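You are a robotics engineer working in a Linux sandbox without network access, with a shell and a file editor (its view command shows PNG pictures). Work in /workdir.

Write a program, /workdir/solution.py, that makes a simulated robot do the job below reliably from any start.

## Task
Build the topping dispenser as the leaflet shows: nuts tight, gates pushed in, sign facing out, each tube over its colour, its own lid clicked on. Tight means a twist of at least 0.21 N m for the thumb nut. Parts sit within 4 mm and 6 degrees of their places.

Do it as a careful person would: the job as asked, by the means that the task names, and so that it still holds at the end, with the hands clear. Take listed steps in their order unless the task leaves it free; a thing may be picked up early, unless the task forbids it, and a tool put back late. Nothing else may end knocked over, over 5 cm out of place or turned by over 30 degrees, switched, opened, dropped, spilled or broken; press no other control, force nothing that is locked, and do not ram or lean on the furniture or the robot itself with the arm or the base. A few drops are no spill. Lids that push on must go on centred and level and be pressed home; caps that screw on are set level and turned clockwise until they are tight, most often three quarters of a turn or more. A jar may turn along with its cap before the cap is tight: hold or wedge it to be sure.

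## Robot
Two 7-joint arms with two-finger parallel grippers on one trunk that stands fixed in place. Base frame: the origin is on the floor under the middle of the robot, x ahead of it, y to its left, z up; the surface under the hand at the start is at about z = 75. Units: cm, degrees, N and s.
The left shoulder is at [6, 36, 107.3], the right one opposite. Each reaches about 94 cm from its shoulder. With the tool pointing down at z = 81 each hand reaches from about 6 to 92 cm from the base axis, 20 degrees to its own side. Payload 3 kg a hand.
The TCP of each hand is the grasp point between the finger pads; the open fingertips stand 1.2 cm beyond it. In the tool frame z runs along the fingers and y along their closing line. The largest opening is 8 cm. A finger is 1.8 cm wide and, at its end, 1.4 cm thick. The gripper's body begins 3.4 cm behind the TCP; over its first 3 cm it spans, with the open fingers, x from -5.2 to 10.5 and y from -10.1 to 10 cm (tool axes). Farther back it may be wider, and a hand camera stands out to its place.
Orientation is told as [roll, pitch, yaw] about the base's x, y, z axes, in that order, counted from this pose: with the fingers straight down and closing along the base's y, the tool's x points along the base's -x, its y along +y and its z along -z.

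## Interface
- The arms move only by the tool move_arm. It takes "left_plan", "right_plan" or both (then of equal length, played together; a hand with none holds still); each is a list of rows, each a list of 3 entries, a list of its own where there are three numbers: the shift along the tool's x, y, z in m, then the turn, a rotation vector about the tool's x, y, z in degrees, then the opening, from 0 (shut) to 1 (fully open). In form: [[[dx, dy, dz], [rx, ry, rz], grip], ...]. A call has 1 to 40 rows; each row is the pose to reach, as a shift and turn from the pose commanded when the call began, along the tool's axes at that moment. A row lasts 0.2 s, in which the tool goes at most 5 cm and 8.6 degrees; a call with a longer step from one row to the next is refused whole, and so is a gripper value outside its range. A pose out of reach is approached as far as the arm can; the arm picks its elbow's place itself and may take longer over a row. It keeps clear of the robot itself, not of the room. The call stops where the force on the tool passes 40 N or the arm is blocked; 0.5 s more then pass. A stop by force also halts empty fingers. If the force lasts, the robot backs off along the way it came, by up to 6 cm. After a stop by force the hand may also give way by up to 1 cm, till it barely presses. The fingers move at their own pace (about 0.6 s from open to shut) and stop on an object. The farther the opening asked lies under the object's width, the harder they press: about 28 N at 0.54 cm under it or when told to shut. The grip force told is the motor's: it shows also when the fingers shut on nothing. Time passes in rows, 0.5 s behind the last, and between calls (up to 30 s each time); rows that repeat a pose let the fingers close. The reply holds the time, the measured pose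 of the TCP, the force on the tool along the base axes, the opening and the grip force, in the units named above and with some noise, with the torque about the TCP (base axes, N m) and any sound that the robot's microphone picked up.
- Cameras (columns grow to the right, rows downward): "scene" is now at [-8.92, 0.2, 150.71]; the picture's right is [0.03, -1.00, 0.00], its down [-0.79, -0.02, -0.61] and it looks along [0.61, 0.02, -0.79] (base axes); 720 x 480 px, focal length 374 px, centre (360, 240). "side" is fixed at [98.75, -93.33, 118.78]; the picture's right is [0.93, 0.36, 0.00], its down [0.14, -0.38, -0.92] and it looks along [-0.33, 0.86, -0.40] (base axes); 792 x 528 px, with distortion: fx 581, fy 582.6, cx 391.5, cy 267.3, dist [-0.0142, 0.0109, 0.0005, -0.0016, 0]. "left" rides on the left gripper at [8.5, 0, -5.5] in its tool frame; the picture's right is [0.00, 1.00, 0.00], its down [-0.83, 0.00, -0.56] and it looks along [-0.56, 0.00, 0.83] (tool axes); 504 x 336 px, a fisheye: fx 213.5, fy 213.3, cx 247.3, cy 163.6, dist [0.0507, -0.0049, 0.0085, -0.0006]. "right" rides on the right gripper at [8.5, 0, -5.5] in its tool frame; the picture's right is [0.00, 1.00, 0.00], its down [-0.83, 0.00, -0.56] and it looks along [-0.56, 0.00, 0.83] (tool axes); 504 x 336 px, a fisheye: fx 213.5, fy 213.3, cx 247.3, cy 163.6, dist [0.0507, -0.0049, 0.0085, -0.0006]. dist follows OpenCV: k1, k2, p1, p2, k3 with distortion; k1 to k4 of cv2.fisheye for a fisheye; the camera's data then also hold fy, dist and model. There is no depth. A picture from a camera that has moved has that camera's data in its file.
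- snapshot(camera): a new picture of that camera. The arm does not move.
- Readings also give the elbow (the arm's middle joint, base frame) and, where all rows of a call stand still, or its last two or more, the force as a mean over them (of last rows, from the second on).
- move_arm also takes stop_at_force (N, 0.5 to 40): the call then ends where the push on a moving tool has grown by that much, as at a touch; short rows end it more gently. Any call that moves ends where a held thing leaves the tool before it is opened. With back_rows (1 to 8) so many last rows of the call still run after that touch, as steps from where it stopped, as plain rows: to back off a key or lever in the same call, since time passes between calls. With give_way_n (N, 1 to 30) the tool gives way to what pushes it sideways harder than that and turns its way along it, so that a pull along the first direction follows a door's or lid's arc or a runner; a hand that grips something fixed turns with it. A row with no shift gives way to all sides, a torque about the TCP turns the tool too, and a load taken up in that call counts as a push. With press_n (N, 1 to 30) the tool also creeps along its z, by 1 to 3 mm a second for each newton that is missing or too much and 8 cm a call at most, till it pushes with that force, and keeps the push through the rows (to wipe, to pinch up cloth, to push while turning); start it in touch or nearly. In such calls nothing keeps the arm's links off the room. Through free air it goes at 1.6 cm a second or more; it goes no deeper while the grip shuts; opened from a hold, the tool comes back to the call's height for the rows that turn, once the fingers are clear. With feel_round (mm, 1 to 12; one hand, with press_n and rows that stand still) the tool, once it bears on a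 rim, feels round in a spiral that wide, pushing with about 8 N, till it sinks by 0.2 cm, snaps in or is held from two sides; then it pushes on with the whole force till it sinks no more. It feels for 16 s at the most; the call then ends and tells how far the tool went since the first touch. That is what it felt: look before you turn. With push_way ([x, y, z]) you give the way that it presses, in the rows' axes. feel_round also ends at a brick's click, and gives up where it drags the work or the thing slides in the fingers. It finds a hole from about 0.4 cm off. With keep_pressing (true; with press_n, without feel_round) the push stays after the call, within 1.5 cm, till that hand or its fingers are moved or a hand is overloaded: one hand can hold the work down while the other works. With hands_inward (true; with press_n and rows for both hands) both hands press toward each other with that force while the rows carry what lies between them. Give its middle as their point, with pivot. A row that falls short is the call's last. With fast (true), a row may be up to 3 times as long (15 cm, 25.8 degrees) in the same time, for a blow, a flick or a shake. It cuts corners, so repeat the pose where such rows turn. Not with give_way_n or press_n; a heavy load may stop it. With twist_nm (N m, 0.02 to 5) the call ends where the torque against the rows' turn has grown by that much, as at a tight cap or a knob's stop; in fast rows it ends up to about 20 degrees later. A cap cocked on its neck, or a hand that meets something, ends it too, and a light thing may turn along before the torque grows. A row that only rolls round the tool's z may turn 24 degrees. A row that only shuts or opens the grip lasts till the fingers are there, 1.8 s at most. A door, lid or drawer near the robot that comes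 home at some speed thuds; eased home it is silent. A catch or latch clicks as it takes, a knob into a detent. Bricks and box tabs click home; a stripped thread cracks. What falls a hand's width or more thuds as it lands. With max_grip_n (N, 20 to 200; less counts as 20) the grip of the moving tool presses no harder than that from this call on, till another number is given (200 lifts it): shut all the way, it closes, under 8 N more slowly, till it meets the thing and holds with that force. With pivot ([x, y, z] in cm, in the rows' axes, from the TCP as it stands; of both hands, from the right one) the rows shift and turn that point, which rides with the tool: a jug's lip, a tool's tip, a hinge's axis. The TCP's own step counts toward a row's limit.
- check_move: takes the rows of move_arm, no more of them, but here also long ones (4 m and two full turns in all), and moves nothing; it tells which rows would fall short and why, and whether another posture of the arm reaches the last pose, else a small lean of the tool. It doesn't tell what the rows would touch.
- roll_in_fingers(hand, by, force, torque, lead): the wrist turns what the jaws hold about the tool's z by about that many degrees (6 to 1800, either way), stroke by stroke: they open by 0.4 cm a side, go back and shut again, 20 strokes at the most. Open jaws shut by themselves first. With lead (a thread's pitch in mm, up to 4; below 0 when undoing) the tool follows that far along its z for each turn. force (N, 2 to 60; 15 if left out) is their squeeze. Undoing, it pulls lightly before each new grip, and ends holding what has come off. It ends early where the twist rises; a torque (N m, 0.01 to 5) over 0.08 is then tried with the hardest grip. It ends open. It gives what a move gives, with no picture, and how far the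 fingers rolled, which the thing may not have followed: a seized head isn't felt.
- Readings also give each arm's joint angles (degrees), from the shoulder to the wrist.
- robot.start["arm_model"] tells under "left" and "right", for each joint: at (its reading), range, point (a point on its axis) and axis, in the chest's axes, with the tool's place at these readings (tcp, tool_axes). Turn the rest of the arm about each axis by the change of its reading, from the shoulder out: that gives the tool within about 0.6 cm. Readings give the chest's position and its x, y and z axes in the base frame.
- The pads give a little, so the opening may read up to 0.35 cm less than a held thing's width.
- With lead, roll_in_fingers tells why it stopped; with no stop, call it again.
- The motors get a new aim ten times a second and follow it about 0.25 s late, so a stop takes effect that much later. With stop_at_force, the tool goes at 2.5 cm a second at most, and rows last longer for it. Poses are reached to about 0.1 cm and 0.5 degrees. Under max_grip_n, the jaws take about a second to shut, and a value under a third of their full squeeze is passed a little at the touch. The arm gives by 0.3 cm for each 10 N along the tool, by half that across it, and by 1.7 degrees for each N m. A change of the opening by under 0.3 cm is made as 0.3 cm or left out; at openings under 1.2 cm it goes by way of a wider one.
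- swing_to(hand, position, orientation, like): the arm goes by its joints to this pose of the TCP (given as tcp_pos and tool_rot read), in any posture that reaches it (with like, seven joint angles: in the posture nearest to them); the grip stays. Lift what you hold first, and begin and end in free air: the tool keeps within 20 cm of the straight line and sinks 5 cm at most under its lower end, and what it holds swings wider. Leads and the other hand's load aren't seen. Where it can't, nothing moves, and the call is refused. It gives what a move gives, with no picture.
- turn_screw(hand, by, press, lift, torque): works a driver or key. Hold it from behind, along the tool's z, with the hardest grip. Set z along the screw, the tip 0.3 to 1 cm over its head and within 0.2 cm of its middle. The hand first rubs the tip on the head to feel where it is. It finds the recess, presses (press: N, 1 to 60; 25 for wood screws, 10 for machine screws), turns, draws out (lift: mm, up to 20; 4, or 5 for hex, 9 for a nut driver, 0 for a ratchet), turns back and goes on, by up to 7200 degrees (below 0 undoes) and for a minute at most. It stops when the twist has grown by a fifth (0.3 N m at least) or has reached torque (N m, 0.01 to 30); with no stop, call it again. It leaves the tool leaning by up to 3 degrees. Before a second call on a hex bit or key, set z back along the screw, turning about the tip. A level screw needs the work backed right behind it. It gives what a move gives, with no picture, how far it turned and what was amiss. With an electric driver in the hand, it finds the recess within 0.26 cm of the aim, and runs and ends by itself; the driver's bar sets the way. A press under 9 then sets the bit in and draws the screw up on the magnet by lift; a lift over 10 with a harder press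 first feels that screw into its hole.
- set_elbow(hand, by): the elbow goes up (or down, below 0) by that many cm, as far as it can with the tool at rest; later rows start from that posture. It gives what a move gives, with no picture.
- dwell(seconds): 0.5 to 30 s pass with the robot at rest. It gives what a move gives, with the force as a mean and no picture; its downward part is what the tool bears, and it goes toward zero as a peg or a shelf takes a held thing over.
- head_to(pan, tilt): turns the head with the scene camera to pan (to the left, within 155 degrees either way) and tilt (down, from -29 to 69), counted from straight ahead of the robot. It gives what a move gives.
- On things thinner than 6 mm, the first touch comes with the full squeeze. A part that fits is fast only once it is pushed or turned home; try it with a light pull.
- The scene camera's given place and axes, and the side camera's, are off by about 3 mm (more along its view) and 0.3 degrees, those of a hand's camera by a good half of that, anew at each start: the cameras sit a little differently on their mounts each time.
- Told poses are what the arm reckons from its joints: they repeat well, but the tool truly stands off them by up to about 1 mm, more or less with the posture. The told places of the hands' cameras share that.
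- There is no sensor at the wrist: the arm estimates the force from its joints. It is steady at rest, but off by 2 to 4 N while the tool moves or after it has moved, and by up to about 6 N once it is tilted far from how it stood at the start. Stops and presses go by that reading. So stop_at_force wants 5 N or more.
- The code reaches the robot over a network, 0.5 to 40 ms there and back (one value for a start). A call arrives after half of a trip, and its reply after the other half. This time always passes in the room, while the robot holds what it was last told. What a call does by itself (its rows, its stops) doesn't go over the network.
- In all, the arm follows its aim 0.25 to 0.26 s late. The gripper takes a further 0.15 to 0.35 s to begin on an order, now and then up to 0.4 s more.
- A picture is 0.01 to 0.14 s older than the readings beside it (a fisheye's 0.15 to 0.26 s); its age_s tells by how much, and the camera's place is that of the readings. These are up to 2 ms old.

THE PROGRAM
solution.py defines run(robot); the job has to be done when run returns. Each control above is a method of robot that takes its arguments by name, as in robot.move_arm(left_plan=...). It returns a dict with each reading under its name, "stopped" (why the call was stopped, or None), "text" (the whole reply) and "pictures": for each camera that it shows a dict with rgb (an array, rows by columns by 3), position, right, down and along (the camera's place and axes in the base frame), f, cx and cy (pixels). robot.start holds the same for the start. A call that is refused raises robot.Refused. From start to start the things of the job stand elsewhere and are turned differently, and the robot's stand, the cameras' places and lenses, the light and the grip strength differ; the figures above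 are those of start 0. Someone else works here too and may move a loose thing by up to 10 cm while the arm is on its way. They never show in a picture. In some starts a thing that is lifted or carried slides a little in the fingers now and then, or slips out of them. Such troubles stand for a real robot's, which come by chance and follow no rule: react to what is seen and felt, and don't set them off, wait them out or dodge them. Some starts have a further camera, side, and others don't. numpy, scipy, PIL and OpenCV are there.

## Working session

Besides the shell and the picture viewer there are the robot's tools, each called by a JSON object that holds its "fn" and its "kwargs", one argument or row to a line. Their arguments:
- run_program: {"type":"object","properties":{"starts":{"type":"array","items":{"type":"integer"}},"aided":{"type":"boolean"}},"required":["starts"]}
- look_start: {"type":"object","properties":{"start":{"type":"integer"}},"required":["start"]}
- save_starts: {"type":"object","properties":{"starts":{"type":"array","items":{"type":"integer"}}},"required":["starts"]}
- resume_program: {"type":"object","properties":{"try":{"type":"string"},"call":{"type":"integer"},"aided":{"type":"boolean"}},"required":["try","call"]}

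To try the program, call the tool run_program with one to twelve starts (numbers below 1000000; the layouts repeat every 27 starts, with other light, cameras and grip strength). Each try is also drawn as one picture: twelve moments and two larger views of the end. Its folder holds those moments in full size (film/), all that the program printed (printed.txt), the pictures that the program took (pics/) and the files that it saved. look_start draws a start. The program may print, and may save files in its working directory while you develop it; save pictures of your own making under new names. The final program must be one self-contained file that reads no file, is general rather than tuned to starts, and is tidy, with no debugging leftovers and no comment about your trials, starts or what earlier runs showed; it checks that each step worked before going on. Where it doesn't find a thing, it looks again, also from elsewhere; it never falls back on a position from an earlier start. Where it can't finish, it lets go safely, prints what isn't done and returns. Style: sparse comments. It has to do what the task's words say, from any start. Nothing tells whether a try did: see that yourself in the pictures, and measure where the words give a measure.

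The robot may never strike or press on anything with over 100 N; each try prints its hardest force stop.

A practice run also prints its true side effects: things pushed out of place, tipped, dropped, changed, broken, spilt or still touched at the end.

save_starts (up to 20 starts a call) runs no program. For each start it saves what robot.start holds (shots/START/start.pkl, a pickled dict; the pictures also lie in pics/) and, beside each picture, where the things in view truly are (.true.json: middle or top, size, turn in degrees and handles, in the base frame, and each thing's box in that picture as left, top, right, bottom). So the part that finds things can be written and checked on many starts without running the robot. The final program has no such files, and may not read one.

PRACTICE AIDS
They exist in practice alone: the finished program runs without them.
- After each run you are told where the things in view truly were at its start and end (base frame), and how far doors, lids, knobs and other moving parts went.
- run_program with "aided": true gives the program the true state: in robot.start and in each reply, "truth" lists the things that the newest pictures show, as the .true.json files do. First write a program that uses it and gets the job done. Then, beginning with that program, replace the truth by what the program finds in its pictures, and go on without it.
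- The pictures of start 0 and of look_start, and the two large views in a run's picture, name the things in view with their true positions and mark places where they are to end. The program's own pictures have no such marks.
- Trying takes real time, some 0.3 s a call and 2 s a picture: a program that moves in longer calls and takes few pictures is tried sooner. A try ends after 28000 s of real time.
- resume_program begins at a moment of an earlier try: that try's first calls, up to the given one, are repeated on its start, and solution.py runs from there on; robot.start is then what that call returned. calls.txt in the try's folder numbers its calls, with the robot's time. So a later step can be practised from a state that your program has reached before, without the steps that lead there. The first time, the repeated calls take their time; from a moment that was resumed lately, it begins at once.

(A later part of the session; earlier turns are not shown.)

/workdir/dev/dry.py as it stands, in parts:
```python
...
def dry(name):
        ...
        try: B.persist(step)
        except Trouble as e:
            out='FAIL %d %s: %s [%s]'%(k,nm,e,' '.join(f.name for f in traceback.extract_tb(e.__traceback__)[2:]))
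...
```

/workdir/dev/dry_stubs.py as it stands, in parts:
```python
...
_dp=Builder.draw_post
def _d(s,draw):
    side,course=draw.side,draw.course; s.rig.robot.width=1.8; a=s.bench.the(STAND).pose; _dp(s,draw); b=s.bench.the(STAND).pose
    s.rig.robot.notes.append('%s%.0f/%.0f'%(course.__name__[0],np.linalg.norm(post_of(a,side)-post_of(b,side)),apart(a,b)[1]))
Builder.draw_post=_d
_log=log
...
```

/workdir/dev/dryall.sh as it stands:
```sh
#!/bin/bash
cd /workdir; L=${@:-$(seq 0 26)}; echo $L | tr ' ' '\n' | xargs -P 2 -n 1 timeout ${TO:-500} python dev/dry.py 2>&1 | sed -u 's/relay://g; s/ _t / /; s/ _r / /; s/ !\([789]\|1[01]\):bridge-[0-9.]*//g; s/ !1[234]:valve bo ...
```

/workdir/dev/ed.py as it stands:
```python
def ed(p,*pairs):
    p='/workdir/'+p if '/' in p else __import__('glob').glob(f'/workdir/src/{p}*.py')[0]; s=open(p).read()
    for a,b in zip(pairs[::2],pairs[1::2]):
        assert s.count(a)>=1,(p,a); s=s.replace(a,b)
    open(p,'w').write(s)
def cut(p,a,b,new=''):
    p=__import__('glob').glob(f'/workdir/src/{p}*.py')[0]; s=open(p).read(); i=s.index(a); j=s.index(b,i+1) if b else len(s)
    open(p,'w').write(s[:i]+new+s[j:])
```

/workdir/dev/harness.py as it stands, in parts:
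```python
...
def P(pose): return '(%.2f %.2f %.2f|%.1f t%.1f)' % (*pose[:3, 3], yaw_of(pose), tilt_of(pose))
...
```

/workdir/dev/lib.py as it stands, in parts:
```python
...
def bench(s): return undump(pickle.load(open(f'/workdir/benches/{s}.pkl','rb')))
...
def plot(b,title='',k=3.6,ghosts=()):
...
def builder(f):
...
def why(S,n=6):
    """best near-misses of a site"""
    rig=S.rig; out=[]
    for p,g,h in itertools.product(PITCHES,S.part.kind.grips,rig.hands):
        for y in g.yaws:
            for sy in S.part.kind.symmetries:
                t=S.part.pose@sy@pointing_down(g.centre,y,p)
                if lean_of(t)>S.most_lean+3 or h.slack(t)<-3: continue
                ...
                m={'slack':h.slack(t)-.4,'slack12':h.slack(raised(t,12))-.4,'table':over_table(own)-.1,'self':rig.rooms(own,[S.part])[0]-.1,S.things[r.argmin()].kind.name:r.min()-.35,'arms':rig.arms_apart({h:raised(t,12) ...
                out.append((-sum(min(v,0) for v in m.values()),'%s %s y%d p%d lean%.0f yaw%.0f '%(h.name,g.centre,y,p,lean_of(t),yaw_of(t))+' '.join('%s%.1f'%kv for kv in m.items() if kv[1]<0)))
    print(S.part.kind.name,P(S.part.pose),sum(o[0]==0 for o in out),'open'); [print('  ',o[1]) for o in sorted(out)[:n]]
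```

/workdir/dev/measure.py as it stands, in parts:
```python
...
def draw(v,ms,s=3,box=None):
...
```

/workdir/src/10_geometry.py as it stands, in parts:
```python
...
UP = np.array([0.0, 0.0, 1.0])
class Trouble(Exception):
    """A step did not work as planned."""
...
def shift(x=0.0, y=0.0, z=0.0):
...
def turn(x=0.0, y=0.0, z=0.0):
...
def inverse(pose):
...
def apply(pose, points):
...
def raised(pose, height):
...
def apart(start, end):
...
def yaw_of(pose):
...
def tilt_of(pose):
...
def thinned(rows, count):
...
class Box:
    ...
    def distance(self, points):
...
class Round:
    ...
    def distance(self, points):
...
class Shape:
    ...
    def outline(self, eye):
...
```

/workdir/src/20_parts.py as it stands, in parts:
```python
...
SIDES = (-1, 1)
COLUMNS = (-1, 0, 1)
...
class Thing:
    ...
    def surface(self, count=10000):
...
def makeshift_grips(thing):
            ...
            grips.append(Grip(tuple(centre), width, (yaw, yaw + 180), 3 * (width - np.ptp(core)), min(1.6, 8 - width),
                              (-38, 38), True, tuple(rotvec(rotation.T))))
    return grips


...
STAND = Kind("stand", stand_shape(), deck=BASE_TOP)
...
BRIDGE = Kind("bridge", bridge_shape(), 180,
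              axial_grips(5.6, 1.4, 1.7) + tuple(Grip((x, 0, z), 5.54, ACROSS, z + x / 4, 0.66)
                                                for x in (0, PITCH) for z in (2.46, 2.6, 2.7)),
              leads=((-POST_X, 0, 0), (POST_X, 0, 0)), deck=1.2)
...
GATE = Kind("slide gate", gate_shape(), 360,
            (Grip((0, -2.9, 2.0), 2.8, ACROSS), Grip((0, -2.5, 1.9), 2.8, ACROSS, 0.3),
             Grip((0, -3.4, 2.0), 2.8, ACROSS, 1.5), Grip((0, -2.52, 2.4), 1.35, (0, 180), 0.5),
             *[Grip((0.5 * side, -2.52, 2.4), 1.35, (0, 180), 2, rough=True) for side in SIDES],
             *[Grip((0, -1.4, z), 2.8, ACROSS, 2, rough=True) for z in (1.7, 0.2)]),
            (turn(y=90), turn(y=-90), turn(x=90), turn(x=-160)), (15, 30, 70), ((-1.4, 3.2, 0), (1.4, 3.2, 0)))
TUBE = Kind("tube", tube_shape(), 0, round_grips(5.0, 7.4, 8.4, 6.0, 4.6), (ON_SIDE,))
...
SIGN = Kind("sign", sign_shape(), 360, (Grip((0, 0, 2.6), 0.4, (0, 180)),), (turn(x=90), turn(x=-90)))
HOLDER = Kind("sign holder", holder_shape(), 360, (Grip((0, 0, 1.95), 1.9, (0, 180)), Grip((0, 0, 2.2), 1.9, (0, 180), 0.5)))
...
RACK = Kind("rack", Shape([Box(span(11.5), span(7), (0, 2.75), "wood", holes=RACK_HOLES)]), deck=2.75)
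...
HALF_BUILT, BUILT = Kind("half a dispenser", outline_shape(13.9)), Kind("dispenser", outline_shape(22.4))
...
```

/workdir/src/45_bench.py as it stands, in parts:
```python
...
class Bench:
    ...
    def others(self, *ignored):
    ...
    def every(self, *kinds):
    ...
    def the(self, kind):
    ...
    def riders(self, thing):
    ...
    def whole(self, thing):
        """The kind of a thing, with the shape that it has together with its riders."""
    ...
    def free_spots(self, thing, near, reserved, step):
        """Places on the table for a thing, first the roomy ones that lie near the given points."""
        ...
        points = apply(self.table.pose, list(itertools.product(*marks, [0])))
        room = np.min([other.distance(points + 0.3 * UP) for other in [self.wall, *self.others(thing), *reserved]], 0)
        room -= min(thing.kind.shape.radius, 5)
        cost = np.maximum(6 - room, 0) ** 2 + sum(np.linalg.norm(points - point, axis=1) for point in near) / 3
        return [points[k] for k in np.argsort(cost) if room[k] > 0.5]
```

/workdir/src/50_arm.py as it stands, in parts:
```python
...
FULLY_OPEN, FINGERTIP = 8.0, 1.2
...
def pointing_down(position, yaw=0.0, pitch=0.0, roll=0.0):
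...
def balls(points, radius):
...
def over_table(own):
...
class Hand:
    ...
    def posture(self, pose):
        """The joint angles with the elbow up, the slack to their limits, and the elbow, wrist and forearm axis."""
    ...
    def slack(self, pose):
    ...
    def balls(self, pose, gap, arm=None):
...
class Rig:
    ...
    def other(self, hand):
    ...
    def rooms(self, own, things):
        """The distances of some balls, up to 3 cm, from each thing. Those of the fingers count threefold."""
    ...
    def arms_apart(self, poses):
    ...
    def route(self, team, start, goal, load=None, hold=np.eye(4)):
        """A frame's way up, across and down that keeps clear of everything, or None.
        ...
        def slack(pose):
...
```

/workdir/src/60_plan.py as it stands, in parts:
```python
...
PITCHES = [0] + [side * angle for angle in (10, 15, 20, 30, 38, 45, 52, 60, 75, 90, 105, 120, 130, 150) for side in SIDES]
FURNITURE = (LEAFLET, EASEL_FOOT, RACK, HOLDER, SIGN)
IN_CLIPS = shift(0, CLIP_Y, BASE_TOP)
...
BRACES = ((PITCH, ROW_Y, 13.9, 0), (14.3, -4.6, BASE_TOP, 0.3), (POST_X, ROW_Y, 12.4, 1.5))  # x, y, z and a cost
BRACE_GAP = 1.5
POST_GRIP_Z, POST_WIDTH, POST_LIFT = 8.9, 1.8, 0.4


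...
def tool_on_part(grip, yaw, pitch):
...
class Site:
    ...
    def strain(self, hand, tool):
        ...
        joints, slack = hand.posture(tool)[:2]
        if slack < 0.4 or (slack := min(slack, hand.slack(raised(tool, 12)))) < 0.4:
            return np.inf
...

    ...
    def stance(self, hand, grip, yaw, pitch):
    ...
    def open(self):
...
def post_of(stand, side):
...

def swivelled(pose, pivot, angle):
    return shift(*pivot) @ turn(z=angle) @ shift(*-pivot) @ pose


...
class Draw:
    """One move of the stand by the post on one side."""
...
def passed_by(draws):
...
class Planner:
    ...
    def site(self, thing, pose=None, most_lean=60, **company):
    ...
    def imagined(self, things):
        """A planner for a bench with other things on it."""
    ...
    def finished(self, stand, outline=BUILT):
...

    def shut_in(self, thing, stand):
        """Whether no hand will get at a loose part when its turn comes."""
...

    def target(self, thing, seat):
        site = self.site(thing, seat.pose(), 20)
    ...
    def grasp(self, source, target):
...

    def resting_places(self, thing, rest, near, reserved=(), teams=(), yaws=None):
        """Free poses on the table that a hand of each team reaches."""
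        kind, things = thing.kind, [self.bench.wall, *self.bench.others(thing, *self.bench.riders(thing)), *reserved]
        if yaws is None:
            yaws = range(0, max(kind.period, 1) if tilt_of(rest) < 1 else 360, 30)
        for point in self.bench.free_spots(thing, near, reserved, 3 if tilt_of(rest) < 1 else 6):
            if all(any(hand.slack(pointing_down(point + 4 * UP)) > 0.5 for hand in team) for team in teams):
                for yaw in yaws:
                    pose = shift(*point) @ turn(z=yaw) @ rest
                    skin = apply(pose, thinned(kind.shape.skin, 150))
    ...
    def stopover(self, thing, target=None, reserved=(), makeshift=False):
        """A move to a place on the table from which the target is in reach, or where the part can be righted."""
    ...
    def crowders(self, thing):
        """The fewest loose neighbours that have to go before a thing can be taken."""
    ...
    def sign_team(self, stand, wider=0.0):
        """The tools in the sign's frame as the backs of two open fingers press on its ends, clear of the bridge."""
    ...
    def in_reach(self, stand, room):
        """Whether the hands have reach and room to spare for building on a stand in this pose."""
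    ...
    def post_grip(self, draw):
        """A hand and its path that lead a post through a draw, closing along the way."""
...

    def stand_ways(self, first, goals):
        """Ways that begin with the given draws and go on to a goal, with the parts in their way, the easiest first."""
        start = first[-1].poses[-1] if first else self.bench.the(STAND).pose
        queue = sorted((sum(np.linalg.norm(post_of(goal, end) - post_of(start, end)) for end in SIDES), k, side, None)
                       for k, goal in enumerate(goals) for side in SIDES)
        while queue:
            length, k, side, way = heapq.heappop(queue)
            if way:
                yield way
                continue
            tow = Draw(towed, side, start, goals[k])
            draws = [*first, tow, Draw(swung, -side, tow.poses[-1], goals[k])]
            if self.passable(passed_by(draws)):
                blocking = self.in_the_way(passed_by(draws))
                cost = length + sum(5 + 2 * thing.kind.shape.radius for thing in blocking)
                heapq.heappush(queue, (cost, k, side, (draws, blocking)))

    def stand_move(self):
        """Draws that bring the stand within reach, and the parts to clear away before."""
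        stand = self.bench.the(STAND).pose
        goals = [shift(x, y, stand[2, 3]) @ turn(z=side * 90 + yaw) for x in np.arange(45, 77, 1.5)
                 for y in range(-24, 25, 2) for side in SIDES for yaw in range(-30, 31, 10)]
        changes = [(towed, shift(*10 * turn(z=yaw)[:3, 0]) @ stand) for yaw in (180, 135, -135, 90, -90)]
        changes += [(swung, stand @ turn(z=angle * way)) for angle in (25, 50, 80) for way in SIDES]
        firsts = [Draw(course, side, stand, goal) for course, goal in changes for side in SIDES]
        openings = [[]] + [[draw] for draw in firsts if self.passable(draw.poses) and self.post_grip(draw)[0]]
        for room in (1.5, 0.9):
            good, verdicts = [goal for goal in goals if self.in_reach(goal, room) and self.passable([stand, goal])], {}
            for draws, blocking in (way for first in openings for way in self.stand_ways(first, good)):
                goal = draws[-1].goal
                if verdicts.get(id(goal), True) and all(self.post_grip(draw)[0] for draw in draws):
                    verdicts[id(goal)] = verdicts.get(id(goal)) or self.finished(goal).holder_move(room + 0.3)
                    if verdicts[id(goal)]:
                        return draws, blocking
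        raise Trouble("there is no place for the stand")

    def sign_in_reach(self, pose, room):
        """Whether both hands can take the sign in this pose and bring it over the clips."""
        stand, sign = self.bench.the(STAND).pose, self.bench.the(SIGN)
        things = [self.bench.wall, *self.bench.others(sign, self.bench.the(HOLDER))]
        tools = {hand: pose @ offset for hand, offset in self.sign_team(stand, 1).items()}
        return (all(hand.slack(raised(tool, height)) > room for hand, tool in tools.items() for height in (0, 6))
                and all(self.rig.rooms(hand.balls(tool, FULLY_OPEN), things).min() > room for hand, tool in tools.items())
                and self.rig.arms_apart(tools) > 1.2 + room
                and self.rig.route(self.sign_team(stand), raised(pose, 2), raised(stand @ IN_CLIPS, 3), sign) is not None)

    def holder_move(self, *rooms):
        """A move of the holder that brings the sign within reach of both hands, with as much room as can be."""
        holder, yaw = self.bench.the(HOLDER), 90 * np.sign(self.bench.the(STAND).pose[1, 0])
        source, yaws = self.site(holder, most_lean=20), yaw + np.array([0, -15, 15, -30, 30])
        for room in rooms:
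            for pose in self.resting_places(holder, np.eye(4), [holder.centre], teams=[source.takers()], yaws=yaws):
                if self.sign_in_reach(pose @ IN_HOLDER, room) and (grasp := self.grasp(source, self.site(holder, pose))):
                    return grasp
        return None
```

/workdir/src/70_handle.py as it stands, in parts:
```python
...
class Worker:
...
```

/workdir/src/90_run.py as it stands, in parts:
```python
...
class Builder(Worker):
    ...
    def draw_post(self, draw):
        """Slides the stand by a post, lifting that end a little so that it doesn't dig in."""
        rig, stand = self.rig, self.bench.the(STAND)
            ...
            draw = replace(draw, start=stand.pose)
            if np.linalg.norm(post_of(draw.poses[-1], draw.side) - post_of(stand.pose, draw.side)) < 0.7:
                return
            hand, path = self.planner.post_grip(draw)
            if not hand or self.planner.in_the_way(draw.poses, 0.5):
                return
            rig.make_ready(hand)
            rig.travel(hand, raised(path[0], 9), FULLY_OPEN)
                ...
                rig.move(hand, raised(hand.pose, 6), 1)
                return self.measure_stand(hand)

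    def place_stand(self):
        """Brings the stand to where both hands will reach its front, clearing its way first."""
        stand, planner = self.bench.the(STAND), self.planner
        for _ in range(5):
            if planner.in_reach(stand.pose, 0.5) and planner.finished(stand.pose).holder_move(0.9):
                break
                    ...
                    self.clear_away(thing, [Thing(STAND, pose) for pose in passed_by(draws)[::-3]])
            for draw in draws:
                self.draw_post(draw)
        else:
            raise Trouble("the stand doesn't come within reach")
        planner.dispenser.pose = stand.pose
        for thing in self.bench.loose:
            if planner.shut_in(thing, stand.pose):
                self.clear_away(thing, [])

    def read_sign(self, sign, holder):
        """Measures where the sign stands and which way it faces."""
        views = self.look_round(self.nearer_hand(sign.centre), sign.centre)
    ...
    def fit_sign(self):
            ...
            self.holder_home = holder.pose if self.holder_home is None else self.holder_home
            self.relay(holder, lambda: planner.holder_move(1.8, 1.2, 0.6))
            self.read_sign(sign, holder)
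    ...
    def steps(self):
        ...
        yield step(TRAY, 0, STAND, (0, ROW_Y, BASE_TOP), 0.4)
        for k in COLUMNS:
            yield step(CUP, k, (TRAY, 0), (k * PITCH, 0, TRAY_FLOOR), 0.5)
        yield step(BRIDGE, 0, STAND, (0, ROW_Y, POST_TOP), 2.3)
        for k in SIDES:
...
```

```bash
cd /workdir && cat > /tmp/e.py <<'E'
exec(open('/workdir/dev/ed.py').read())
cut('60','    def stand_ways(self','    def sign_in_reach(self','''    def stand_ways(self, first, goals):
        """Ways that begin with the given draws and go on to a goal, with the parts in their way, the easiest first."""
        start = first[-1].poses[-1] if first else self.bench.the(STAND).pose
        queue = sorted((post_travel(start, goal), k, side, None) for k, goal in enumerate(goals) for side in SIDES)
        while queue:
            length, k, side, way = heapq.heappop(queue)
            if way:
                yield way
                continue
            tow = Draw(towed, side, start, goals[k])
            draws = [*first, tow, Draw(swung, -side, tow.poses[-1], goals[k])]
            if self.passable(passed_by(draws)):
                blocking = self.in_the_way(passed_by(draws))
                cost = length + sum(5 + 2 * thing.kind.shape.radius for thing in blocking)
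                heapq.heappush(queue, (cost, k, side, (draws, blocking)))

    def openings(self, stand, goals):
        """Draws that may bring the stand out of a tight spot, beginning with none."""
        def possible(course, start, ends):
            draws = [Draw(course, side, start, end) for end in ends for side in SIDES]
            return [draw for draw in draws if self.passable(draw.poses) and self.post_grip(draw)[0]]

        def swings(start):
            return possible(swung, start, [start @ turn(z=way * angle) for angle in (25, 50, 80) for way in SIDES])

        yield []
        tows = possible(towed, stand, [shift(*12 * turn(z=yaw)[:3, 0]) @ stand for yaw in range(90, 271, 45)])
        ways = [[draw] for draw in tows + swings(stand)] + [[tow, swing] for tow in tows for swing in swings(tow.poses[-1])]
        yield from sorted(ways, key=lambda way: 40 * len(way) + min(post_travel(way[-1].poses[-1], goal) for goal in goals))

    def stand_move(self):
        """Draws that bring the stand within reach, and the parts to clear away before."""
        stand = self.bench.the(STAND).pose
        poses = [shift(x, y, stand[2, 3]) @ turn(z=side * 90 + yaw) for x in np.arange(45, 77, 1.5)
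                 for y in range(-24, 25, 2) for side in SIDES for yaw in range(-30, 31, 10)]
        for room in (1.5, 0.9):
            goals, unfit = [pose for pose in poses if self.in_reach(pose, room) and self.passable([stand, pose])], set()
            for first in self.openings(stand, goals) if goals else ():
                for draws, blocking in self.stand_ways(first, goals):
                    if id(draws[-1].goal) not in unfit and all(self.post_grip(draw)[0] for draw in draws):
                        if self.finished(draws[-1].goal).holder_move(room + 0.3):
                            return draws, blocking
                        unfit.add(id(draws[-1].goal))
        raise Trouble("there is no place for the stand")

''')
ed('60','''def swivelled(''','''def post_travel(start, goal):
    return sum(np.linalg.norm(post_of(goal, side) - post_of(start, side)) for side in SIDES)


def swivelled(''')
ed('90','''        """Slides the stand by a post, lifting that end a little so that it doesn't dig in."""''','''        """Slides the stand by a post, lifting that end a little so that it doesn't dig in. Tells whether it did."""''',
'''draw.side)) < 0.7:
                return
''','''draw.side)) < 0.7:
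                return True
''','''in_the_way(draw.poses, 0.5):
                return
''','''in_the_way(draw.poses, 0.5):
                break
''','''                return self.measure_stand(hand)
''','''                self.measure_stand(hand)
                return post_travel(stand.pose, draw.poses[-1]) < 8
        return False
''','''            for draw in draws:
                self.draw_post(draw)
''','''            for draw in draws:
                if not self.draw_post(draw):
                    break
''')
E
python /tmp/e.py; sed -i 's/^        except Trouble as e:$/        except Trouble as e:/' dev/dry.py; cat >> dev/dry_stubs.py <<'E'
if os.environ.get('ONCE'): ATTEMPTS=1
E
NOSAVE=1 LAST=1 TO=100 dev/dryall.sh 25 & cd /workdir; ONCE=1 NOSAVE=1 LAST=1 timeout 100 python -i dev/dry.py 15 -v <<'E' 2>&1 | tail -22 | cut -c1-220
h=B.rig.hands[0]; print(P(h.pose),h.slack(h.pose),[round(h.slack(raised(h.pose,z)),1) for z in range(0,30,4)],P(B.rig.hands[1].pose),B.rig.arms_apart({}),[round(B.rig.arms_apart({h:raised(h.pose,z)}),1) for z in range(0,30,4)])
cv2.imwrite('/tmp/m.png',plot(B.bench,k=6))
E
wait
```

```text
    self.park(self.other(hand))
    ~~~~~~~~~^^^^^^^^^^^^^^^^^^
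  File "/workdir/src/50_arm.py", line 342, in park
    self.travel(hand, hand.rest)
    ~~~~~~~~~~~^^^^^^^^^^^^^^^^^
  File "/workdir/src/50_arm.py", line 334, in travel
    raise Trouble(f"the {hand.name} hand has no free way")
Trouble: the left hand has no free way
STEP 1 stand
 stand (80.74 -4.67 75.00|43.1 t0.0) [('towed', -1, '(66.56 -11.60 75.00|33.2 t0.0)'), ('swung', 1, '(52.50 -4.00 75.00|90.0 t0.0)')] ['bridge', 'brown lid', 'cup', 'thumb nut']
 take bridge (51.46 -10.66 75.00|89.5 t0.0) left Grip(centre=(0, 0, 2.6), width=5.54, yaws=(90, 270), cost=2.6, play=0.66, pitches=(-180, 180), rough=False, slant=(0, 0, 0)) lean 10 6.29
  no way True
 take bridge (51.46 -10.66 75.00|89.5 t0.0) left Grip(centre=(0, 0, 2.6), width=5.54, yaws=(90, 270), cost=2.6, play=0.66, pitches=(-180, 180), rough=False, slant=(0, 0, 0)) lean 10 7.37
   elbow [ 0.01 -0.01 -0.01] [44.11 34.    0.   96.49  8.2  57.05 38.68]
  gripped 5.54 0.1 [0. 0. 0.] [ 0.  0.  0.  0.  0. -0.]
   elbow [ 0.01 -0.01 -0.02] [ 72.95  53.55   0.    76.48 -12.96  47.75 -98.5 ]
 take brown lid (59.50 -19.16 75.00|-0.0 t0.0) right Grip(centre=(0, 0, 1.4), width=5.6, yaws=(0,), cost=0.0, play=1.6, pitches=(-180, 180), rough=False, slant=(0, 0, 0)) lean 0 1.51
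TROUBLE the left hand has no free way
15 FAIL 1 stand: the left hand has no free way [place_stand clear_away _r relay _t take make_ready park travel] calls 13 rows 92 46s relay:1:bridge <1:True> relay:1:lid <1:t hand has no free way> 
>>> (30.02 -34.87 81.50|-0.0 t170.0) 6.465729444989918 [np.float64(6.5), np.float64(6.7), np.float64(6.7), np.float64(6.4), np.float64(5.9), np.float64(5.1), np.float64(4.2), np.float64(3.0)] (46.00 -45.90 112.00|180.0 t
>>> True
>>> 
```

View /tmp/m.png

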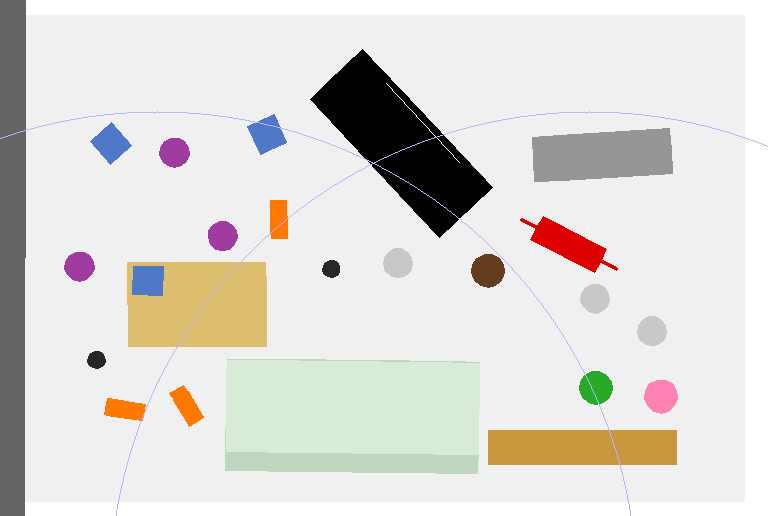

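```bash
cd /workdir && cat > /tmp/e.py <<'E'
exec(open('/workdir/dev/ed.py').read())
ed('60','        if slack < 0.4 or (slack :=','        if joints[0] > MOST_INWARD or slack < 0.4 or (slack :=','BRACE_GAP = 1.5\n','BRACE_GAP = 1.5\nMOST_INWARD = 60\n')
E
python /tmp/e.py; python /tmp/a.py 25 120 > /tmp/o1 & cd /workdir; ONCE=1 NOSAVE=1 LAST=1 timeout 100 python -u dev/dry.py 15 -v > /tmp/o2 2>&1; wait; tail -30 /tmp/o1; grep -v "elbow\|gripped" /tmp/o2 | cut -c1-200  | tail -20
```

```text
holder_move (60.00 0.00 75.00|90.0 t0.0) False 0.5
holder_move (57.00 0.00 75.00|60.0 t0.0) False 0.5
holder_move (60.00 0.00 75.00|90.0 t0.0) False 0.5
there is no place for the stand
25 92.74761271476746
STEP 1 stand
 stand (80.74 -4.67 75.00|43.1 t0.0) [('towed', -1, '(66.56 -11.60 75.00|33.2 t0.0)'), ('swung', 1, '(52.50 -4.00 75.00|90.0 t0.0)')] ['bridge', 'brown lid', 'cup', 'thumb nut']
 take bridge (51.46 -10.66 75.00|89.5 t0.0) left Grip(centre=(0, 0, 2.7), width=5.54, yaws=(90, 270), cost=2.7, play=0.66, pitches=(-180, 180), rough=False, slant=(0, 0, 0)) lean 0 7.43
 take brown lid (59.50 -19.16 75.00|-0.0 t0.0) right Grip(centre=(0, 0, 1.4), width=5.6, yaws=(0,), cost=0.0, play=1.6, pitches=(-180, 180), rough=False, slant=(0, 0, 0)) lean 0 1.51
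 take cup (60.79 -4.14 75.00|0.0 t0.0) right Grip(centre=(0, 0, 2.95), width=4.9, yaws=(0,), cost=0.0, play=1.6, pitches=(-180, 180), rough=False, slant=(0, 0, 0)) lean 15 3.69
 take thumb nut (59.77 6.98 75.00|0.0 t0.0) left Grip(centre=(0, 0, 1.6), width=2.95, yaws=(0,), cost=0.0, play=1.6, pitches=(-180, 180), rough=False, slant=(0, 0, 0)) lean 0 0.56
  draw towed right (80.74 -4.67 75.00|43.1 t0.0) (66.56 -11.60 75.00|33.2 t0.0) 1.80
 stand (66.56 -11.60 75.00|33.2 t0.0) [('towed', -1, '(66.82 -13.94 75.00|40.3 t0.0)'), ('swung', 1, '(54.00 -8.00 75.00|90.0 t0.0)')] []
  draw towed left (66.56 -11.60 75.00|33.2 t0.0) (66.82 -13.94 75.00|40.3 t0.0) 1.80
 stand (66.82 -13.94 75.00|40.3 t0.0) [('towed', -1, '(66.82 -13.94 75.00|40.3 t0.0)'), ('swung', 1, '(54.00 -8.00 75.00|90.0 t0.0)')] []
 stand (66.82 -13.94 75.00|40.3 t0.0) [('towed', -1, '(66.82 -13.94 75.00|40.3 t0.0)'), ('swung', 1, '(54.00 -8.00 75.00|90.0 t0.0)')] []
```

```bash
cd /workdir && python - <<'E'
exec(open('/workdir/dev/ed.py').read())
ed('dev/dry_stubs.py','_dp(s,draw);','ok=_dp(s,draw);','apart(a,b)[1]))\n','apart(a,b)[1])); return ok\n')
E
cat > /tmp/b.py <<'E'
exec(open('/workdir/dev/lib.py').read())
for n in sys.argv[1:]:
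  B=builder('dry/%s_01'%n); pl=B.planner; stand=B.bench.the(STAND).pose
  goals = [shift(x, y, stand[2, 3]) @ turn(z=side * 90 + yaw) for x in np.arange(45, 77, 1.5) for y in range(-24, 25, 2) for side in SIDES for yaw in range(-30, 31, 10)]
  good=[g for g in goals if pl.in_reach(g,1.5) and pl.passable([stand,g])]; o=[]; ok=[]
  for g in good:
    f=pl.finished(g); o.append(f.site(B.bench.the(HOLDER),most_lean=20).open()); ok.append(o[-1] and bool(f.holder_move(1.8)))
  print(n,'holder',P(B.bench.the(HOLDER).pose),'rack',P(B.bench.the(RACK).pose),len(good),sum(o),sum(ok),[(round(g[0,3]),round(g[1,3]),round(yaw_of(g))) for g,k in zip(good,ok) if k][:14],flush=True)
E
python /tmp/b.py 25 15 5 & python /tmp/b.py 0 1 2; wait
```

```text
25 holder (58.97 -29.67 75.00|93.1 t0.0) rack (54.48 30.40 75.00|88.0 t0.0) 42 42 5 [(51, -4, 90), (51, -2, 90), (52, -2, 90), (54, -2, 80), (54, 0, 80)]
0 holder (59.35 -32.08 75.00|108.5 t0.0) rack (53.89 29.37 75.00|89.9 t0.0) 60 60 4 [(52, -6, 90), (52, -4, 90), (54, -6, 90), (56, -6, 100)]
15 holder (63.90 -32.63 75.00|62.5 t0.0) rack (53.85 29.33 75.00|90.2 t0.0) 92 92 6 [(52, -8, 90), (52, -6, 90), (52, -4, 90), (54, -8, 90), (56, -8, 100), (56, -6, 100)]
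1 holder (62.59 -18.72 75.00|69.9 t0.0) rack (58.97 39.29 75.00|90.1 t0.0) 23 18 12 [(58, 8, 80), (58, 10, 80), (60, 6, 70), (60, 8, 70), (60, 8, 80), (60, 8, 90), (60, 10, 80), (60, 10, 90), (62, 8, 70), (62, 8, 80), (62, 8, 90), (63, 8, 80)]
2 holder (73.95 -29.56 75.00|62.2 t0.0) rack (61.91 33.22 75.00|90.2 t0.0) 84 68 6 [(56, -24, 100), (57, -24, 100), (57, -14, 90), (63, 2, 90), (63, 4, 90), (64, 0, 90)]
5 holder (61.58 -29.32 75.00|109.6 t0.0) rack (54.07 34.55 75.00|90.0 t0.0) 121 121 31 [(50, -16, 70), (51, -14, 70), (51, -12, 70), (51, -12, 80), (51, -10, 80), (51, -8, 80), (51, -4, 90), (51, -2, 90), (51, 0, 90), (51, 2, 90), (52, -10, 80), (52, -8, 80), (52, -6, 80), (52, -4, 80)]
```

```bash
cd /workdir && cat > /tmp/e.py <<'E'
exec(open('/workdir/dev/ed.py').read())
cut('60','    def sign_in_reach(self',None,'''    def sign_in_reach(self, pose, room):
        """Whether both hands can take the sign in this pose and bring it over the clips."""
        stand, sign = self.bench.the(STAND).pose, self.bench.the(SIGN)
        things = [self.bench.wall, *self.bench.others(sign, self.bench.the(HOLDER))]
        tools = {hand: pose @ offset for hand, offset in self.sign_team(stand, 1).items()}
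        return (all(hand.slack(raised(tool, height)) > room for hand, tool in tools.items() for height in (0, 6))
                and all(self.rig.rooms(hand.balls(tool, FULLY_OPEN), things).min() > room for hand, tool in tools.items())
                and self.rig.arms_apart(tools) > 1.2 + room
                and self.rig.route(self.sign_team(stand), raised(pose, 2), raised(stand @ IN_CLIPS, 3), sign) is not None)

    def holder_move(self, *rooms):
        """A move of the holder that brings the sign within reach of both hands, with as much room as can be."""
        holder, stand = self.bench.the(HOLDER), self.bench.the(STAND).pose
        source, sign = self.site(holder, most_lean=20), inverse(holder.pose) @ self.bench.the(SIGN).pose
        skin = thinned(self.bench.whole(holder).shape.skin, 150)
        turns = [turn(z=90 * np.sign(stand[1, 0]) + yaw) for yaw in sorted(range(-40, 41, 8), key=abs)]
        points = [point for point in self.bench.imagined_spots(holder)
                  if all(np.linalg.norm(point - hand.shoulder) < 95 for hand in self.rig.hands)]
        for room, point, rotation in itertools.product(rooms if source.open() else (), points, turns):
            pose = shift(*point) @ rotation
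            if (self.sign_in_reach(pose @ sign, room) and self.rig.rooms(balls(apply(pose, skin), 0.01), source.things).min() > 1
                    and (grasp := self.grasp(source, self.site(holder, pose)))):
                return grasp
        return None
'''.replace('self.bench.imagined_spots(holder)','self.bench.free_spots(holder, [holder.centre], (), 1.5)'))
ed('60','teams=(), yaws=None):','teams=()):','''        if yaws is None:
            yaws = range(0, max(kind.period, 1) if tilt_of(rest) < 1 else 360, 30)
''','','                for yaw in yaws:\n','                for yaw in range(0, max(kind.period, 1) if tilt_of(rest) < 1 else 360, 30):\n')
ed('45','''        room = np.min([other.distance(points + 0.3 * UP) for other in [self.wall, *self.others(thing), *reserved]], 0)
        room -= min(thing.kind.shape.radius, 5)
''','''        others = [self.wall, *self.others(thing, *self.riders(thing)), *reserved]
        room = np.min([other.distance(points + 0.3 * UP) for other in others], 0) - min(thing.kind.shape.radius, 5)
''')
E
python /tmp/e.py; cat > /tmp/b.py <<'E'
exec(open('/workdir/dev/lib.py').read())
for n in sys.argv[1:]:
  B=builder('dry/%s_01'%n); pl=B.planner; stand=B.bench.the(STAND).pose
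  goals = [shift(x, y, stand[2, 3]) @ turn(z=side * 90 + yaw) for x in np.arange(45, 77, 3) for y in range(-24, 25, 2) for side in SIDES for yaw in range(-30, 31, 10)]
  good=[g for g in goals if pl.in_reach(g,1.5) and pl.passable([stand,g])]; t=time.time()
  for g in good:
    r=pl.finished(g).holder_move(1.1); print(n,P(g),r and P(r.goal))
  print(time.time()-t)
E
python /tmp/b.py 25 >/tmp/o1 & python /tmp/b.py 0 > /tmp/o2; wait; cat /tmp/o1 /tmp/o2 | sed 's/ 75.00//g; s/ t0.0//g; s/\.00//g' | paste - - -
```

```text
25 (51 -4|90.0) (67.89 -16.91|106.0)	25 (51 -2|90.0) (67.89 -16.91|106.0)	25 (54 -2|80.0) (67.89 -16.91|106.0)
25 (54 -2|90.0) (69.39 -15.41|106.0)	25 (54 0|80.0) (67.89 -16.91|106.0)	25 (57 -2|70.0) None
25 (57 -2|80.0) (69.39 -15.41|106.0)	25 (57 -2|90.0) None	25 (57 -2|120.0) (46.87 -36.39|90.0)
25 (57 0|70.0) (69.39 -15.41|106.0)	25 (57 0|80.0) (69.39 -15.41|106.0)	25 (57 0|90.0) (69.39 -15.41|106.0)
25 (60 -2|80.0) None	25 (60 -2|90.0) (45.37 -36.38|90.0)	25 (60 -2|100.0) (46.87 -34.89|90.0)
25 (60 0|80.0) (37.87 -37.88|74.0)	25 (60 0|90.0) (45.37 -34.88|90.0)	25 (60 0|100.0) (46.87 -34.89|90.0)
25 (63 -2|90.0) (46.87 -34.89|90.0)	25 (63 0|90.0) (48.37 -34.89|90.0)	43.822373151779175
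0 (54 -6|90.0) (69.39 -16.56|106.0)	0 (54 -4|90.0) (69.39 -16.56|106.0)	0 (57 -6|80.0) (69.39 -15.06|106.0)
0 (57 -6|90.0) None	0 (57 -4|80.0) None	0 (57 -4|90.0) None
0 (57 -4|100.0) None	0 (57 -4|110.0) (43.87 -36.03|90.0)	0 (57 -2|70.0) (69.39 -10.56|98.0)
0 (57 -2|80.0) (69.39 -16.56|106.0)	0 (57 -2|90.0) (69.39 -16.56|106.0)	0 (57 0|90.0) (36.37 -37.53|74.0)
0 (60 -6|90.0) None	0 (60 -6|110.0) (45.37 -36.03|90.0)	0 (60 -4|80.0) (36.37 -37.53|74.0)
0 (60 -4|90.0) (43.87 -36.03|90.0)	0 (60 -4|100.0) (45.37 -36.03|90.0)	0 (60 -4|110.0) (46.87 -36.04|90.0)
0 (60 -2|80.0) (36.37 -37.53|74.0)	0 (60 -2|90.0) (45.37 -36.03|90.0)	0 (60 -2|100.0) (46.87 -34.54|90.0)
0 (60 0|90.0) (45.37 -34.53|90.0)	0 (60 0|100.0) (46.87 -33.04|90.0)	0 (63 -6|100.0) (46.87 -36.04|90.0)
0 (63 -4|90.0) (46.87 -36.04|90.0)	0 (63 -2|90.0) (48.37 -36.04|90.0)	0 (63 0|90.0) (48.37 -34.54|90.0)
179.93524718284607		
```

```bash
cd /workdir && cat > /tmp/e.py <<'E'
exec(open('/workdir/dev/ed.py').read())
ed('60','.holder_move(room + 0.3)','.holder_move(min(room, 1.2))')
ed('90','.holder_move(0.9)','.holder_move(0.7)','holder_move(1.8, 1.2, 0.6)','holder_move(1.5, 0.9, 0.4)')
E
python /tmp/e.py; (dev/dryall.sh 25 15 17 5 7 0 16 1 2 3 4 6 8 9 10 11 12 13 14 18 19 20 21 22 23 24 26 > /tmp/dryall.txt 2>&1 &); sleep 500; cat /tmp/dryall.txt
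```

```text
25 FAIL 1 stand: there is no way to take the slide gate [place_stand clear_away relay take] calls 95 rows 650 67s 1:bridge 1:cup 1:body t11/15 s26/50 t6/9 s39/79 1:gate <1:to take the slide gate> 1:gate <1:to take the slide gate> 1:gate <1:to take the slide ga
15 ok calls 616 rows 4160 111s 1:bridge 1:lid 1:cup 1:nut t12/6 s23/43 12:gate 13:gate 14:tube 14:gate 21:holder 22:holder
17 ok calls 595 rows 4148 96s 1:body 1:gate 1:cup 1:cup s40/80 t23/41 s13/24 13:gate 14:gate 21:holder 22:holder
5 ok calls 661 rows 4445 114s 1:lid 1:bridge 1:cup 1:body 1:gate 1:nut t11/10 s39/79 12:gate 13:gate 14:gate 17:tube 17:tube 21:holder 22:holder
7 ok calls 637 rows 4489 153s 1:tray 1:nut 1:cup 1:nut 1:gate t7/11 s61/163 1:lid 11:body 13:gate 14:gate 21:holder 22:holder
16 ok calls 539 rows 3508 94s 5:cup 11:body 12:gate 14:gate 21:holder 22:holder
0 ok calls 643 rows 4354 245s 1:bridge 1:lid 1:tube t9/17 s28/54 5:cup 8:tube 8:nut 11:body 12:gate 13:gate 14:gate 21:holder 22:holder
```

```bash
cd /workdir; ONCE=1 NOSAVE=1 LAST=1 timeout 200 python -i dev/dry.py 25 <<'E' 2>&1 | tail -22 | cut -c1-220
pl=B.planner; st=B.bench.the(STAND).pose; S=[t for t in B.bench.loose if pl.shut_in(t,st)]
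for t in S: why(pl.site(t)); why(pl.finished(st,HALF_BUILT).site(t,None,50)); print(pl.crowders(t))

cv2.imwrite('/tmp/m.png',plot(B.bench,k=6))
E
cat /tmp/dryall.txt | tail -n +8
```

```text
25 FAIL 1 stand: there is no way to take the slide gate [place_stand clear_away _r relay _t take] calls 75 rows 580 87s relay:1:bridge relay:1:cup relay:1:body t11/15 s26/50 t6/9 s39/79 relay:1:gate <1:to take the slide 
>>> >>> ... slide gate (59.09 51.70 75.00|149.2 t0.0) 0 open
   left (0, -1.4, 1.7) y270 p-15 lean15 yaw-121 slack-0.7 wall-1.7 app_wall-1.4
   left (0, -1.4, 1.7) y270 p-20 lean20 yaw-121 slack-2.4 wall-1.3 app_wall-0.5
   left (0, -1.4, 1.7) y270 p-10 lean10 yaw-121 wall-2.6 app_wall-2.4
   left (0, -2.5, 1.9) y270 p-15 lean15 yaw-121 slack-0.5 wall-2.7 app_wall-2.3
   left (0, -1.4, 0.2) y270 p-15 lean15 yaw-121 slack-1.2 table-1.3 wall-1.7 app_wall-1.4
   left (0, -2.5, 1.9) y270 p-20 lean20 yaw-121 slack-2.1 wall-2.3 app_wall-1.4
slide gate (59.09 51.70 75.00|149.2 t0.0) 0 open
   left (0, -1.4, 1.7) y270 p-15 lean15 yaw-121 slack-0.7 wall-1.7 app_wall-1.4
   left (0, -1.4, 1.7) y270 p-20 lean20 yaw-121 slack-2.4 wall-1.3 app_wall-0.5
   left (0, -1.4, 1.7) y270 p-10 lean10 yaw-121 wall-2.6 app_wall-2.4
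   left (0, -2.5, 1.9) y270 p-15 lean15 yaw-121 slack-0.5 wall-2.7 app_wall-2.3
   left (0, -1.4, 0.2) y270 p-15 lean15 yaw-121 slack-1.2 table-1.3 wall-1.7 app_wall-1.4
   left (0, -2.5, 1.9) y270 p-20 lean20 yaw-121 slack-2.1 wall-2.3 app_wall-1.4
()
>>> True
>>> 
1 ok calls 576 rows 3937 106s 1:bridge t16/8 s18/33 5:cup 11:body 12:gate 13:gate 21:holder 22:holder
2 ok calls 550 rows 3838 113s 1:bridge t3/6 s5/9 11:body 12:gate 21:holder 22:holder
```

View /tmp/m.png

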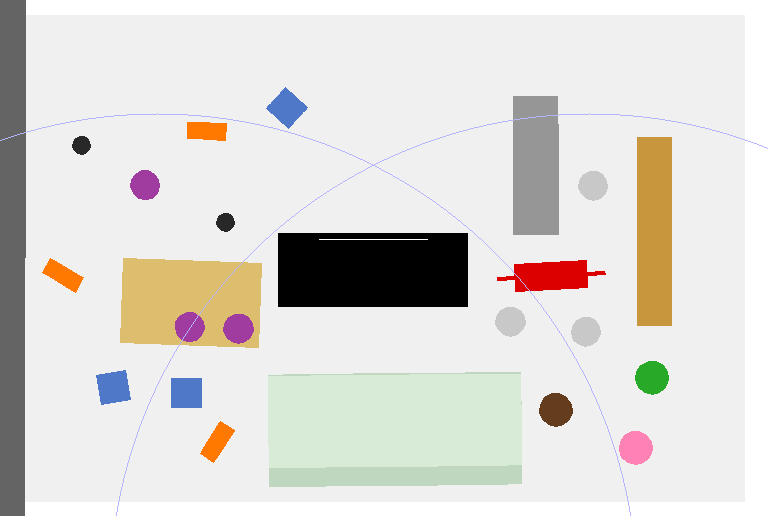

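```bash
cd /workdir; grep -n "ASLANT" /tmp/src_035/*.py; cat > /tmp/b.py <<'E'
exec(open('/workdir/dev/lib.py').read())
B=builder('dry/25_01'); pl=B.planner; g=max(B.bench.every(GATE),key=lambda t:t.pose[1,3]); S=pl.site(g,makeshift=True); h=B.rig.hands[0]
print(B.bench.wall.distance(g.surface()).min())
for gr in S.grips:
    print(np.round(gr.centre,1),round(gr.width,1),gr.yaws,round(gr.cost,1),[(y,p,round(S.stance(h,gr,y,p)[0],1)) for y in gr.yaws for p in PITCHES if S.stance(h,gr,y,p)[1] is not None])
r=pl.stopover(g); print(r and (r.grip,P(r.goal)))
E
python /tmp/b.py
```

```text
/tmp/src_035/20_parts.py:151:ASLANT = tuple(yaw + side * angle for yaw in ACROSS for side in SIDES for angle in (13, 26, 39))
/tmp/src_035/20_parts.py:170:             Grip((0, -2.52, 2.3), 3.0, ASLANT, 5, rough=True)),
2.9755788356987907
[1.3 2.2 2.9] 2.5 (0, 180) 2.1 []
[1.3 2.2 2.9] 2.9 (15, 195) 1.6 []
[1.3 2.2 2.9] 3.1 (30, 210) 0.0 []
[1.3 2.2 2.9] 3.0 (45, 225) 0.0 []
[1.3 2.2 2.9] 2.8 (60, 240) 0.1 []
[1.3 2.2 2.9] 3.0 (75, 255) 0.0 []
[1.3 2.2 2.9] 3.0 (90, 270) 0.0 []
[1.3 2.2 2.9] 2.8 (105, 285) 1.5 []
[1.3 2.2 2.9] 2.5 (120, 300) 2.0 []
[1.3 2.1 2.9] 1.8 (135, 315) 1.0 []
[1.3 2.2 2.9] 1.4 (150, 330) 0.1 []
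[1.3 2.1 2.9] 1.8 (165, 345) 0.7 []
[1.3 2.2 2.1] 2.5 (0, 180) 2.1 []
[1.3 2.2 2.1] 2.9 (15, 195) 1.6 []
[1.3 2.2 2.1] 3.1 (30, 210) 0.0 []
[1.3 2.2 2.1] 3.0 (45, 225) 0.0 []
[1.3 2.2 2.1] 2.8 (60, 240) 0.1 []
[1.3 2.2 2.1] 3.0 (75, 255) 0.0 []
[1.3 2.2 2.1] 3.0 (90, 270) 0.0 []
[1.3 2.2 2.1] 2.8 (105, 285) 1.5 []
[1.3 2.2 2.1] 2.5 (120, 300) 2.0 []
[1.3 2.1 2.1] 1.8 (135, 315) 1.0 []
[1.3 2.2 2.1] 1.4 (150, 330) 0.1 []
[1.3 2.1 2.1] 1.8 (165, 345) 0.7 []
None
```

```bash
cd /workdir; python - <<'E'
exec(open('/workdir/dev/ed.py').read())
ed('dev/lib.py','PITCHES,S.part.kind.grips,','PITCHES,S.grips,','''for sy in S.part.kind.symmetries:
                t=S.part.pose@sy@pointing_down(g.centre,y,p)''','''for sy in S.turns:
                t=sy@tool_on_part(g,y,p)''',"%(h.name,g.centre,","%(h.name,np.round(g.centre,1),")
E
cat > /tmp/b.py <<'E'
exec(open('/workdir/dev/lib.py').read())
B=builder('dry/25_01'); pl=B.planner; g=max(B.bench.every(GATE),key=lambda t:t.pose[1,3]); S=pl.site(g,makeshift=True); h=B.rig.hands[0]
why(S,12); print(P(B.bench.wall.pose))
c=g.pose[:3,3]+S.grips[0].centre
for yaw in (-80,-90,-100):
  for p in (-10,-15,-20,-30,-38):
    t=pointing_down(c,yaw,p); own=h.balls(t,4.6); d=B.bench.wall.distance(own[:,:3])-own[:,3]
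    print(yaw,p,np.round(h.posture(t)[0]),round(h.slack(t),1),'wall hand %.1f arm %.1f'%(d[:-18].min(),d[-18:].min()),'table %.1f'%over_table(own))
E
python /tmp/b.py
```

```text
slide gate (59.09 51.70 75.00|149.2 t0.0) 4 open
   left [1.3 2.2 2.1] y270 p52 lean52 yaw90 
   left [1.3 2.2 2.1] y285 p52 lean52 yaw105 
   left [1.3 2.2 2.9] y270 p52 lean52 yaw90 
   left [1.3 2.2 2.9] y285 p52 lean52 yaw105 
   left [1.3 2.2 2.9] y75 p-20 lean20 yaw-105 wall-0.3 app_wall-0.1
   left [1.3 2.2 2.1] y90 p-15 lean15 yaw-90 wall-0.3 app_wall-0.2
   left [1.3 2.2 2.9] y90 p-15 lean15 yaw-90 wall-0.3 app_wall-0.2
   left [1.3 2.2 2.1] y270 p45 lean45 yaw90 wall-0.4 app_wall-0.2
   left [1.3 2.2 2.9] y270 p45 lean45 yaw90 wall-0.4 app_wall-0.2
   left [1.3 2.2 2.9] y300 p60 lean60 yaw120 rack-0.6 app_wall-0.1
   left [1.3 2.2 2.1] y75 p-20 lean20 yaw-105 slack-0.3 wall-0.3 app_wall-0.1
   left [1.3 2.2 2.9] y300 p52 lean52 yaw120 wall-0.2 app_wall-0.5
(61.96 58.10 75.00|-0.1 t0.0)
-80 -10 [ -19.   33.    0.  119.   19.   31. -116.] 6.5 wall hand -7.8 arm -5.1 table 1.5
-80 -15 [ -20.   34.    0.  118.   27.   35. -123.] 7.2 wall hand -8.2 arm -7.2 table 1.5
-80 -20 [ -22.   34.    0.  116.   33.   39. -129.] 8.0 wall hand -7.5 arm -9.2 table 1.4
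-80 -30 [ -25.   36.    0.  113.   41.   47. -137.] 7.8 wall hand -7.8 arm -13.1 table 1.4
-80 -38 [ -27.   39.    0.  110.   46.   55. -142.] 6.8 wall hand -7.0 arm -15.9 table -0.1
-90 -10 [ -20.   33.    0.  118.   17.   33. -124.] 7.4 wall hand -7.7 arm -5.1 table 1.5
-90 -15 [ -21.   34.    0.  116.   23.   38. -130.] 8.4 wall hand -8.2 arm -7.3 table 1.5
-90 -20 [ -22.   35.    0.  114.   28.   42. -135.] 9.6 wall hand -7.5 arm -9.3 table 1.4
-90 -30 [ -25.   38.    0.  109.   35.   52. -141.] 9.0 wall hand -7.8 arm -13.3 table 1.4
-90 -38 [ -27.   41.    0.  105.   39.   60. -145.] 8.2 wall hand -7.0 arm -16.2 table -0.1
-100 -10 [ -20.   34.    0.  117.   15.   35. -132.] 8.1 wall hand -7.8 arm -5.1 table 1.5
-100 -15 [ -21.   35.    0.  114.   20.   40. -137.] 9.6 wall hand -8.2 arm -7.2 table 1.5
-100 -20 [ -22.   36.    0.  112.   24.   46. -141.] 11.1 wall hand -7.5 arm -9.2 table 1.4
-100 -30 [ -25.   39.    0.  106.   29.   57. -146.] 10.1 wall hand -7.8 arm -13.1 table 1.4
-100 -38 [ -27.   43.    0.  101.   33.   66. -148.] 9.4 wall hand -7.0 arm -15.9 table -0.1
```

```bash
cd /workdir; cat > /tmp/e.py <<'E'
exec(open('/workdir/dev/ed.py').read())
ed('20','(-38, 38), True','(-52, 52), True')
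cut('60','    def shut_in(self','    def target(self','''    def shut_in(self, thing, outline):
        """Whether a loose part will be out of the hands' reach once the dispenser has grown to this outline."""
        stand = self.bench.the(STAND)
        now, later = self.imagined([*self.bench.every(*FURNITURE), stand]), self.finished(stand.pose, outline)
        return not later.site(thing, None, 50).open() and now.site(thing).open()

''')
ed('90','''        planner.dispenser.pose = stand.pose
        for thing in self.bench.loose:
            if planner.shut_in(thing, stand.pose):
                self.clear_away(thing, [])
''','''        planner.dispenser.pose = stand.pose

    def look_ahead(self, outline):
        for thing in self.bench.loose:
            if self.planner.shut_in(thing, outline):
                self.clear_away(thing, [])
''','''        yield step(BRIDGE, 0''','''        yield "clearing the stand's surroundings", partial(self.look_ahead, HALF_BUILT)
        yield step(BRIDGE, 0''','''        for k in COLUMNS:
            yield step(TUBE''','''        yield "clearing the stand's surroundings", partial(self.look_ahead, BUILT)
        for k in COLUMNS:
            yield step(TUBE''')
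E
sleep 420; cat /tmp/dryall.txt | tail -n +8
```

```text
1 ok calls 576 rows 3937 106s 1:bridge t16/8 s18/33 5:cup 11:body 12:gate 13:gate 21:holder 22:holder
2 ok calls 550 rows 3838 113s 1:bridge t3/6 s5/9 11:body 12:gate 21:holder 22:holder
3 ok calls 534 rows 3804 120s t5/0 s17/32 12:gate 13:gate 21:holder 22:holder
4 ok calls 689 rows 4647 142s 1:tray 1:gate 1:nut 1:gate 1:gate 1:cup t13/24 s62/177 8:nut 11:body 13:gate 14:gate 17:tube 18:lid 20:lid 21:holder 22:holder !21:brown lid-0.9
6 ok calls 536 rows 3596 92s t7/13 s0/0 12:gate 13:gate 18:lid 21:holder 22:holder
8 ok calls 540 rows 3550 95s t2/3 s1/2 5:cup 8:tube 12:gate 21:holder 22:holder
9 ok calls 618 rows 4251 121s 1:tray 1:nut 1:cup t5/8 s61/168 8:nut 11:body 13:gate 14:gate 17:tube 21:holder 22:holder
10 ok calls 529 rows 3653 83s 12:gate 13:gate 14:tube 21:holder 22:holder
11 ok calls 545 rows 3627 82s 1:bridge t3/5 s4/7 12:gate 14:gate 21:holder 22:holder
12 ok calls 564 rows 3941 96s 1:bridge t4/8 s1/2 11:body 12:gate 13:gate 21:holder 22:holder
13 ok calls 601 rows 3957 96s 1:bridge 1:lid 1:lid 1:nut 1:tube t3/5 s38/77 1:nut 1:gate 21:holder 22:holder
```

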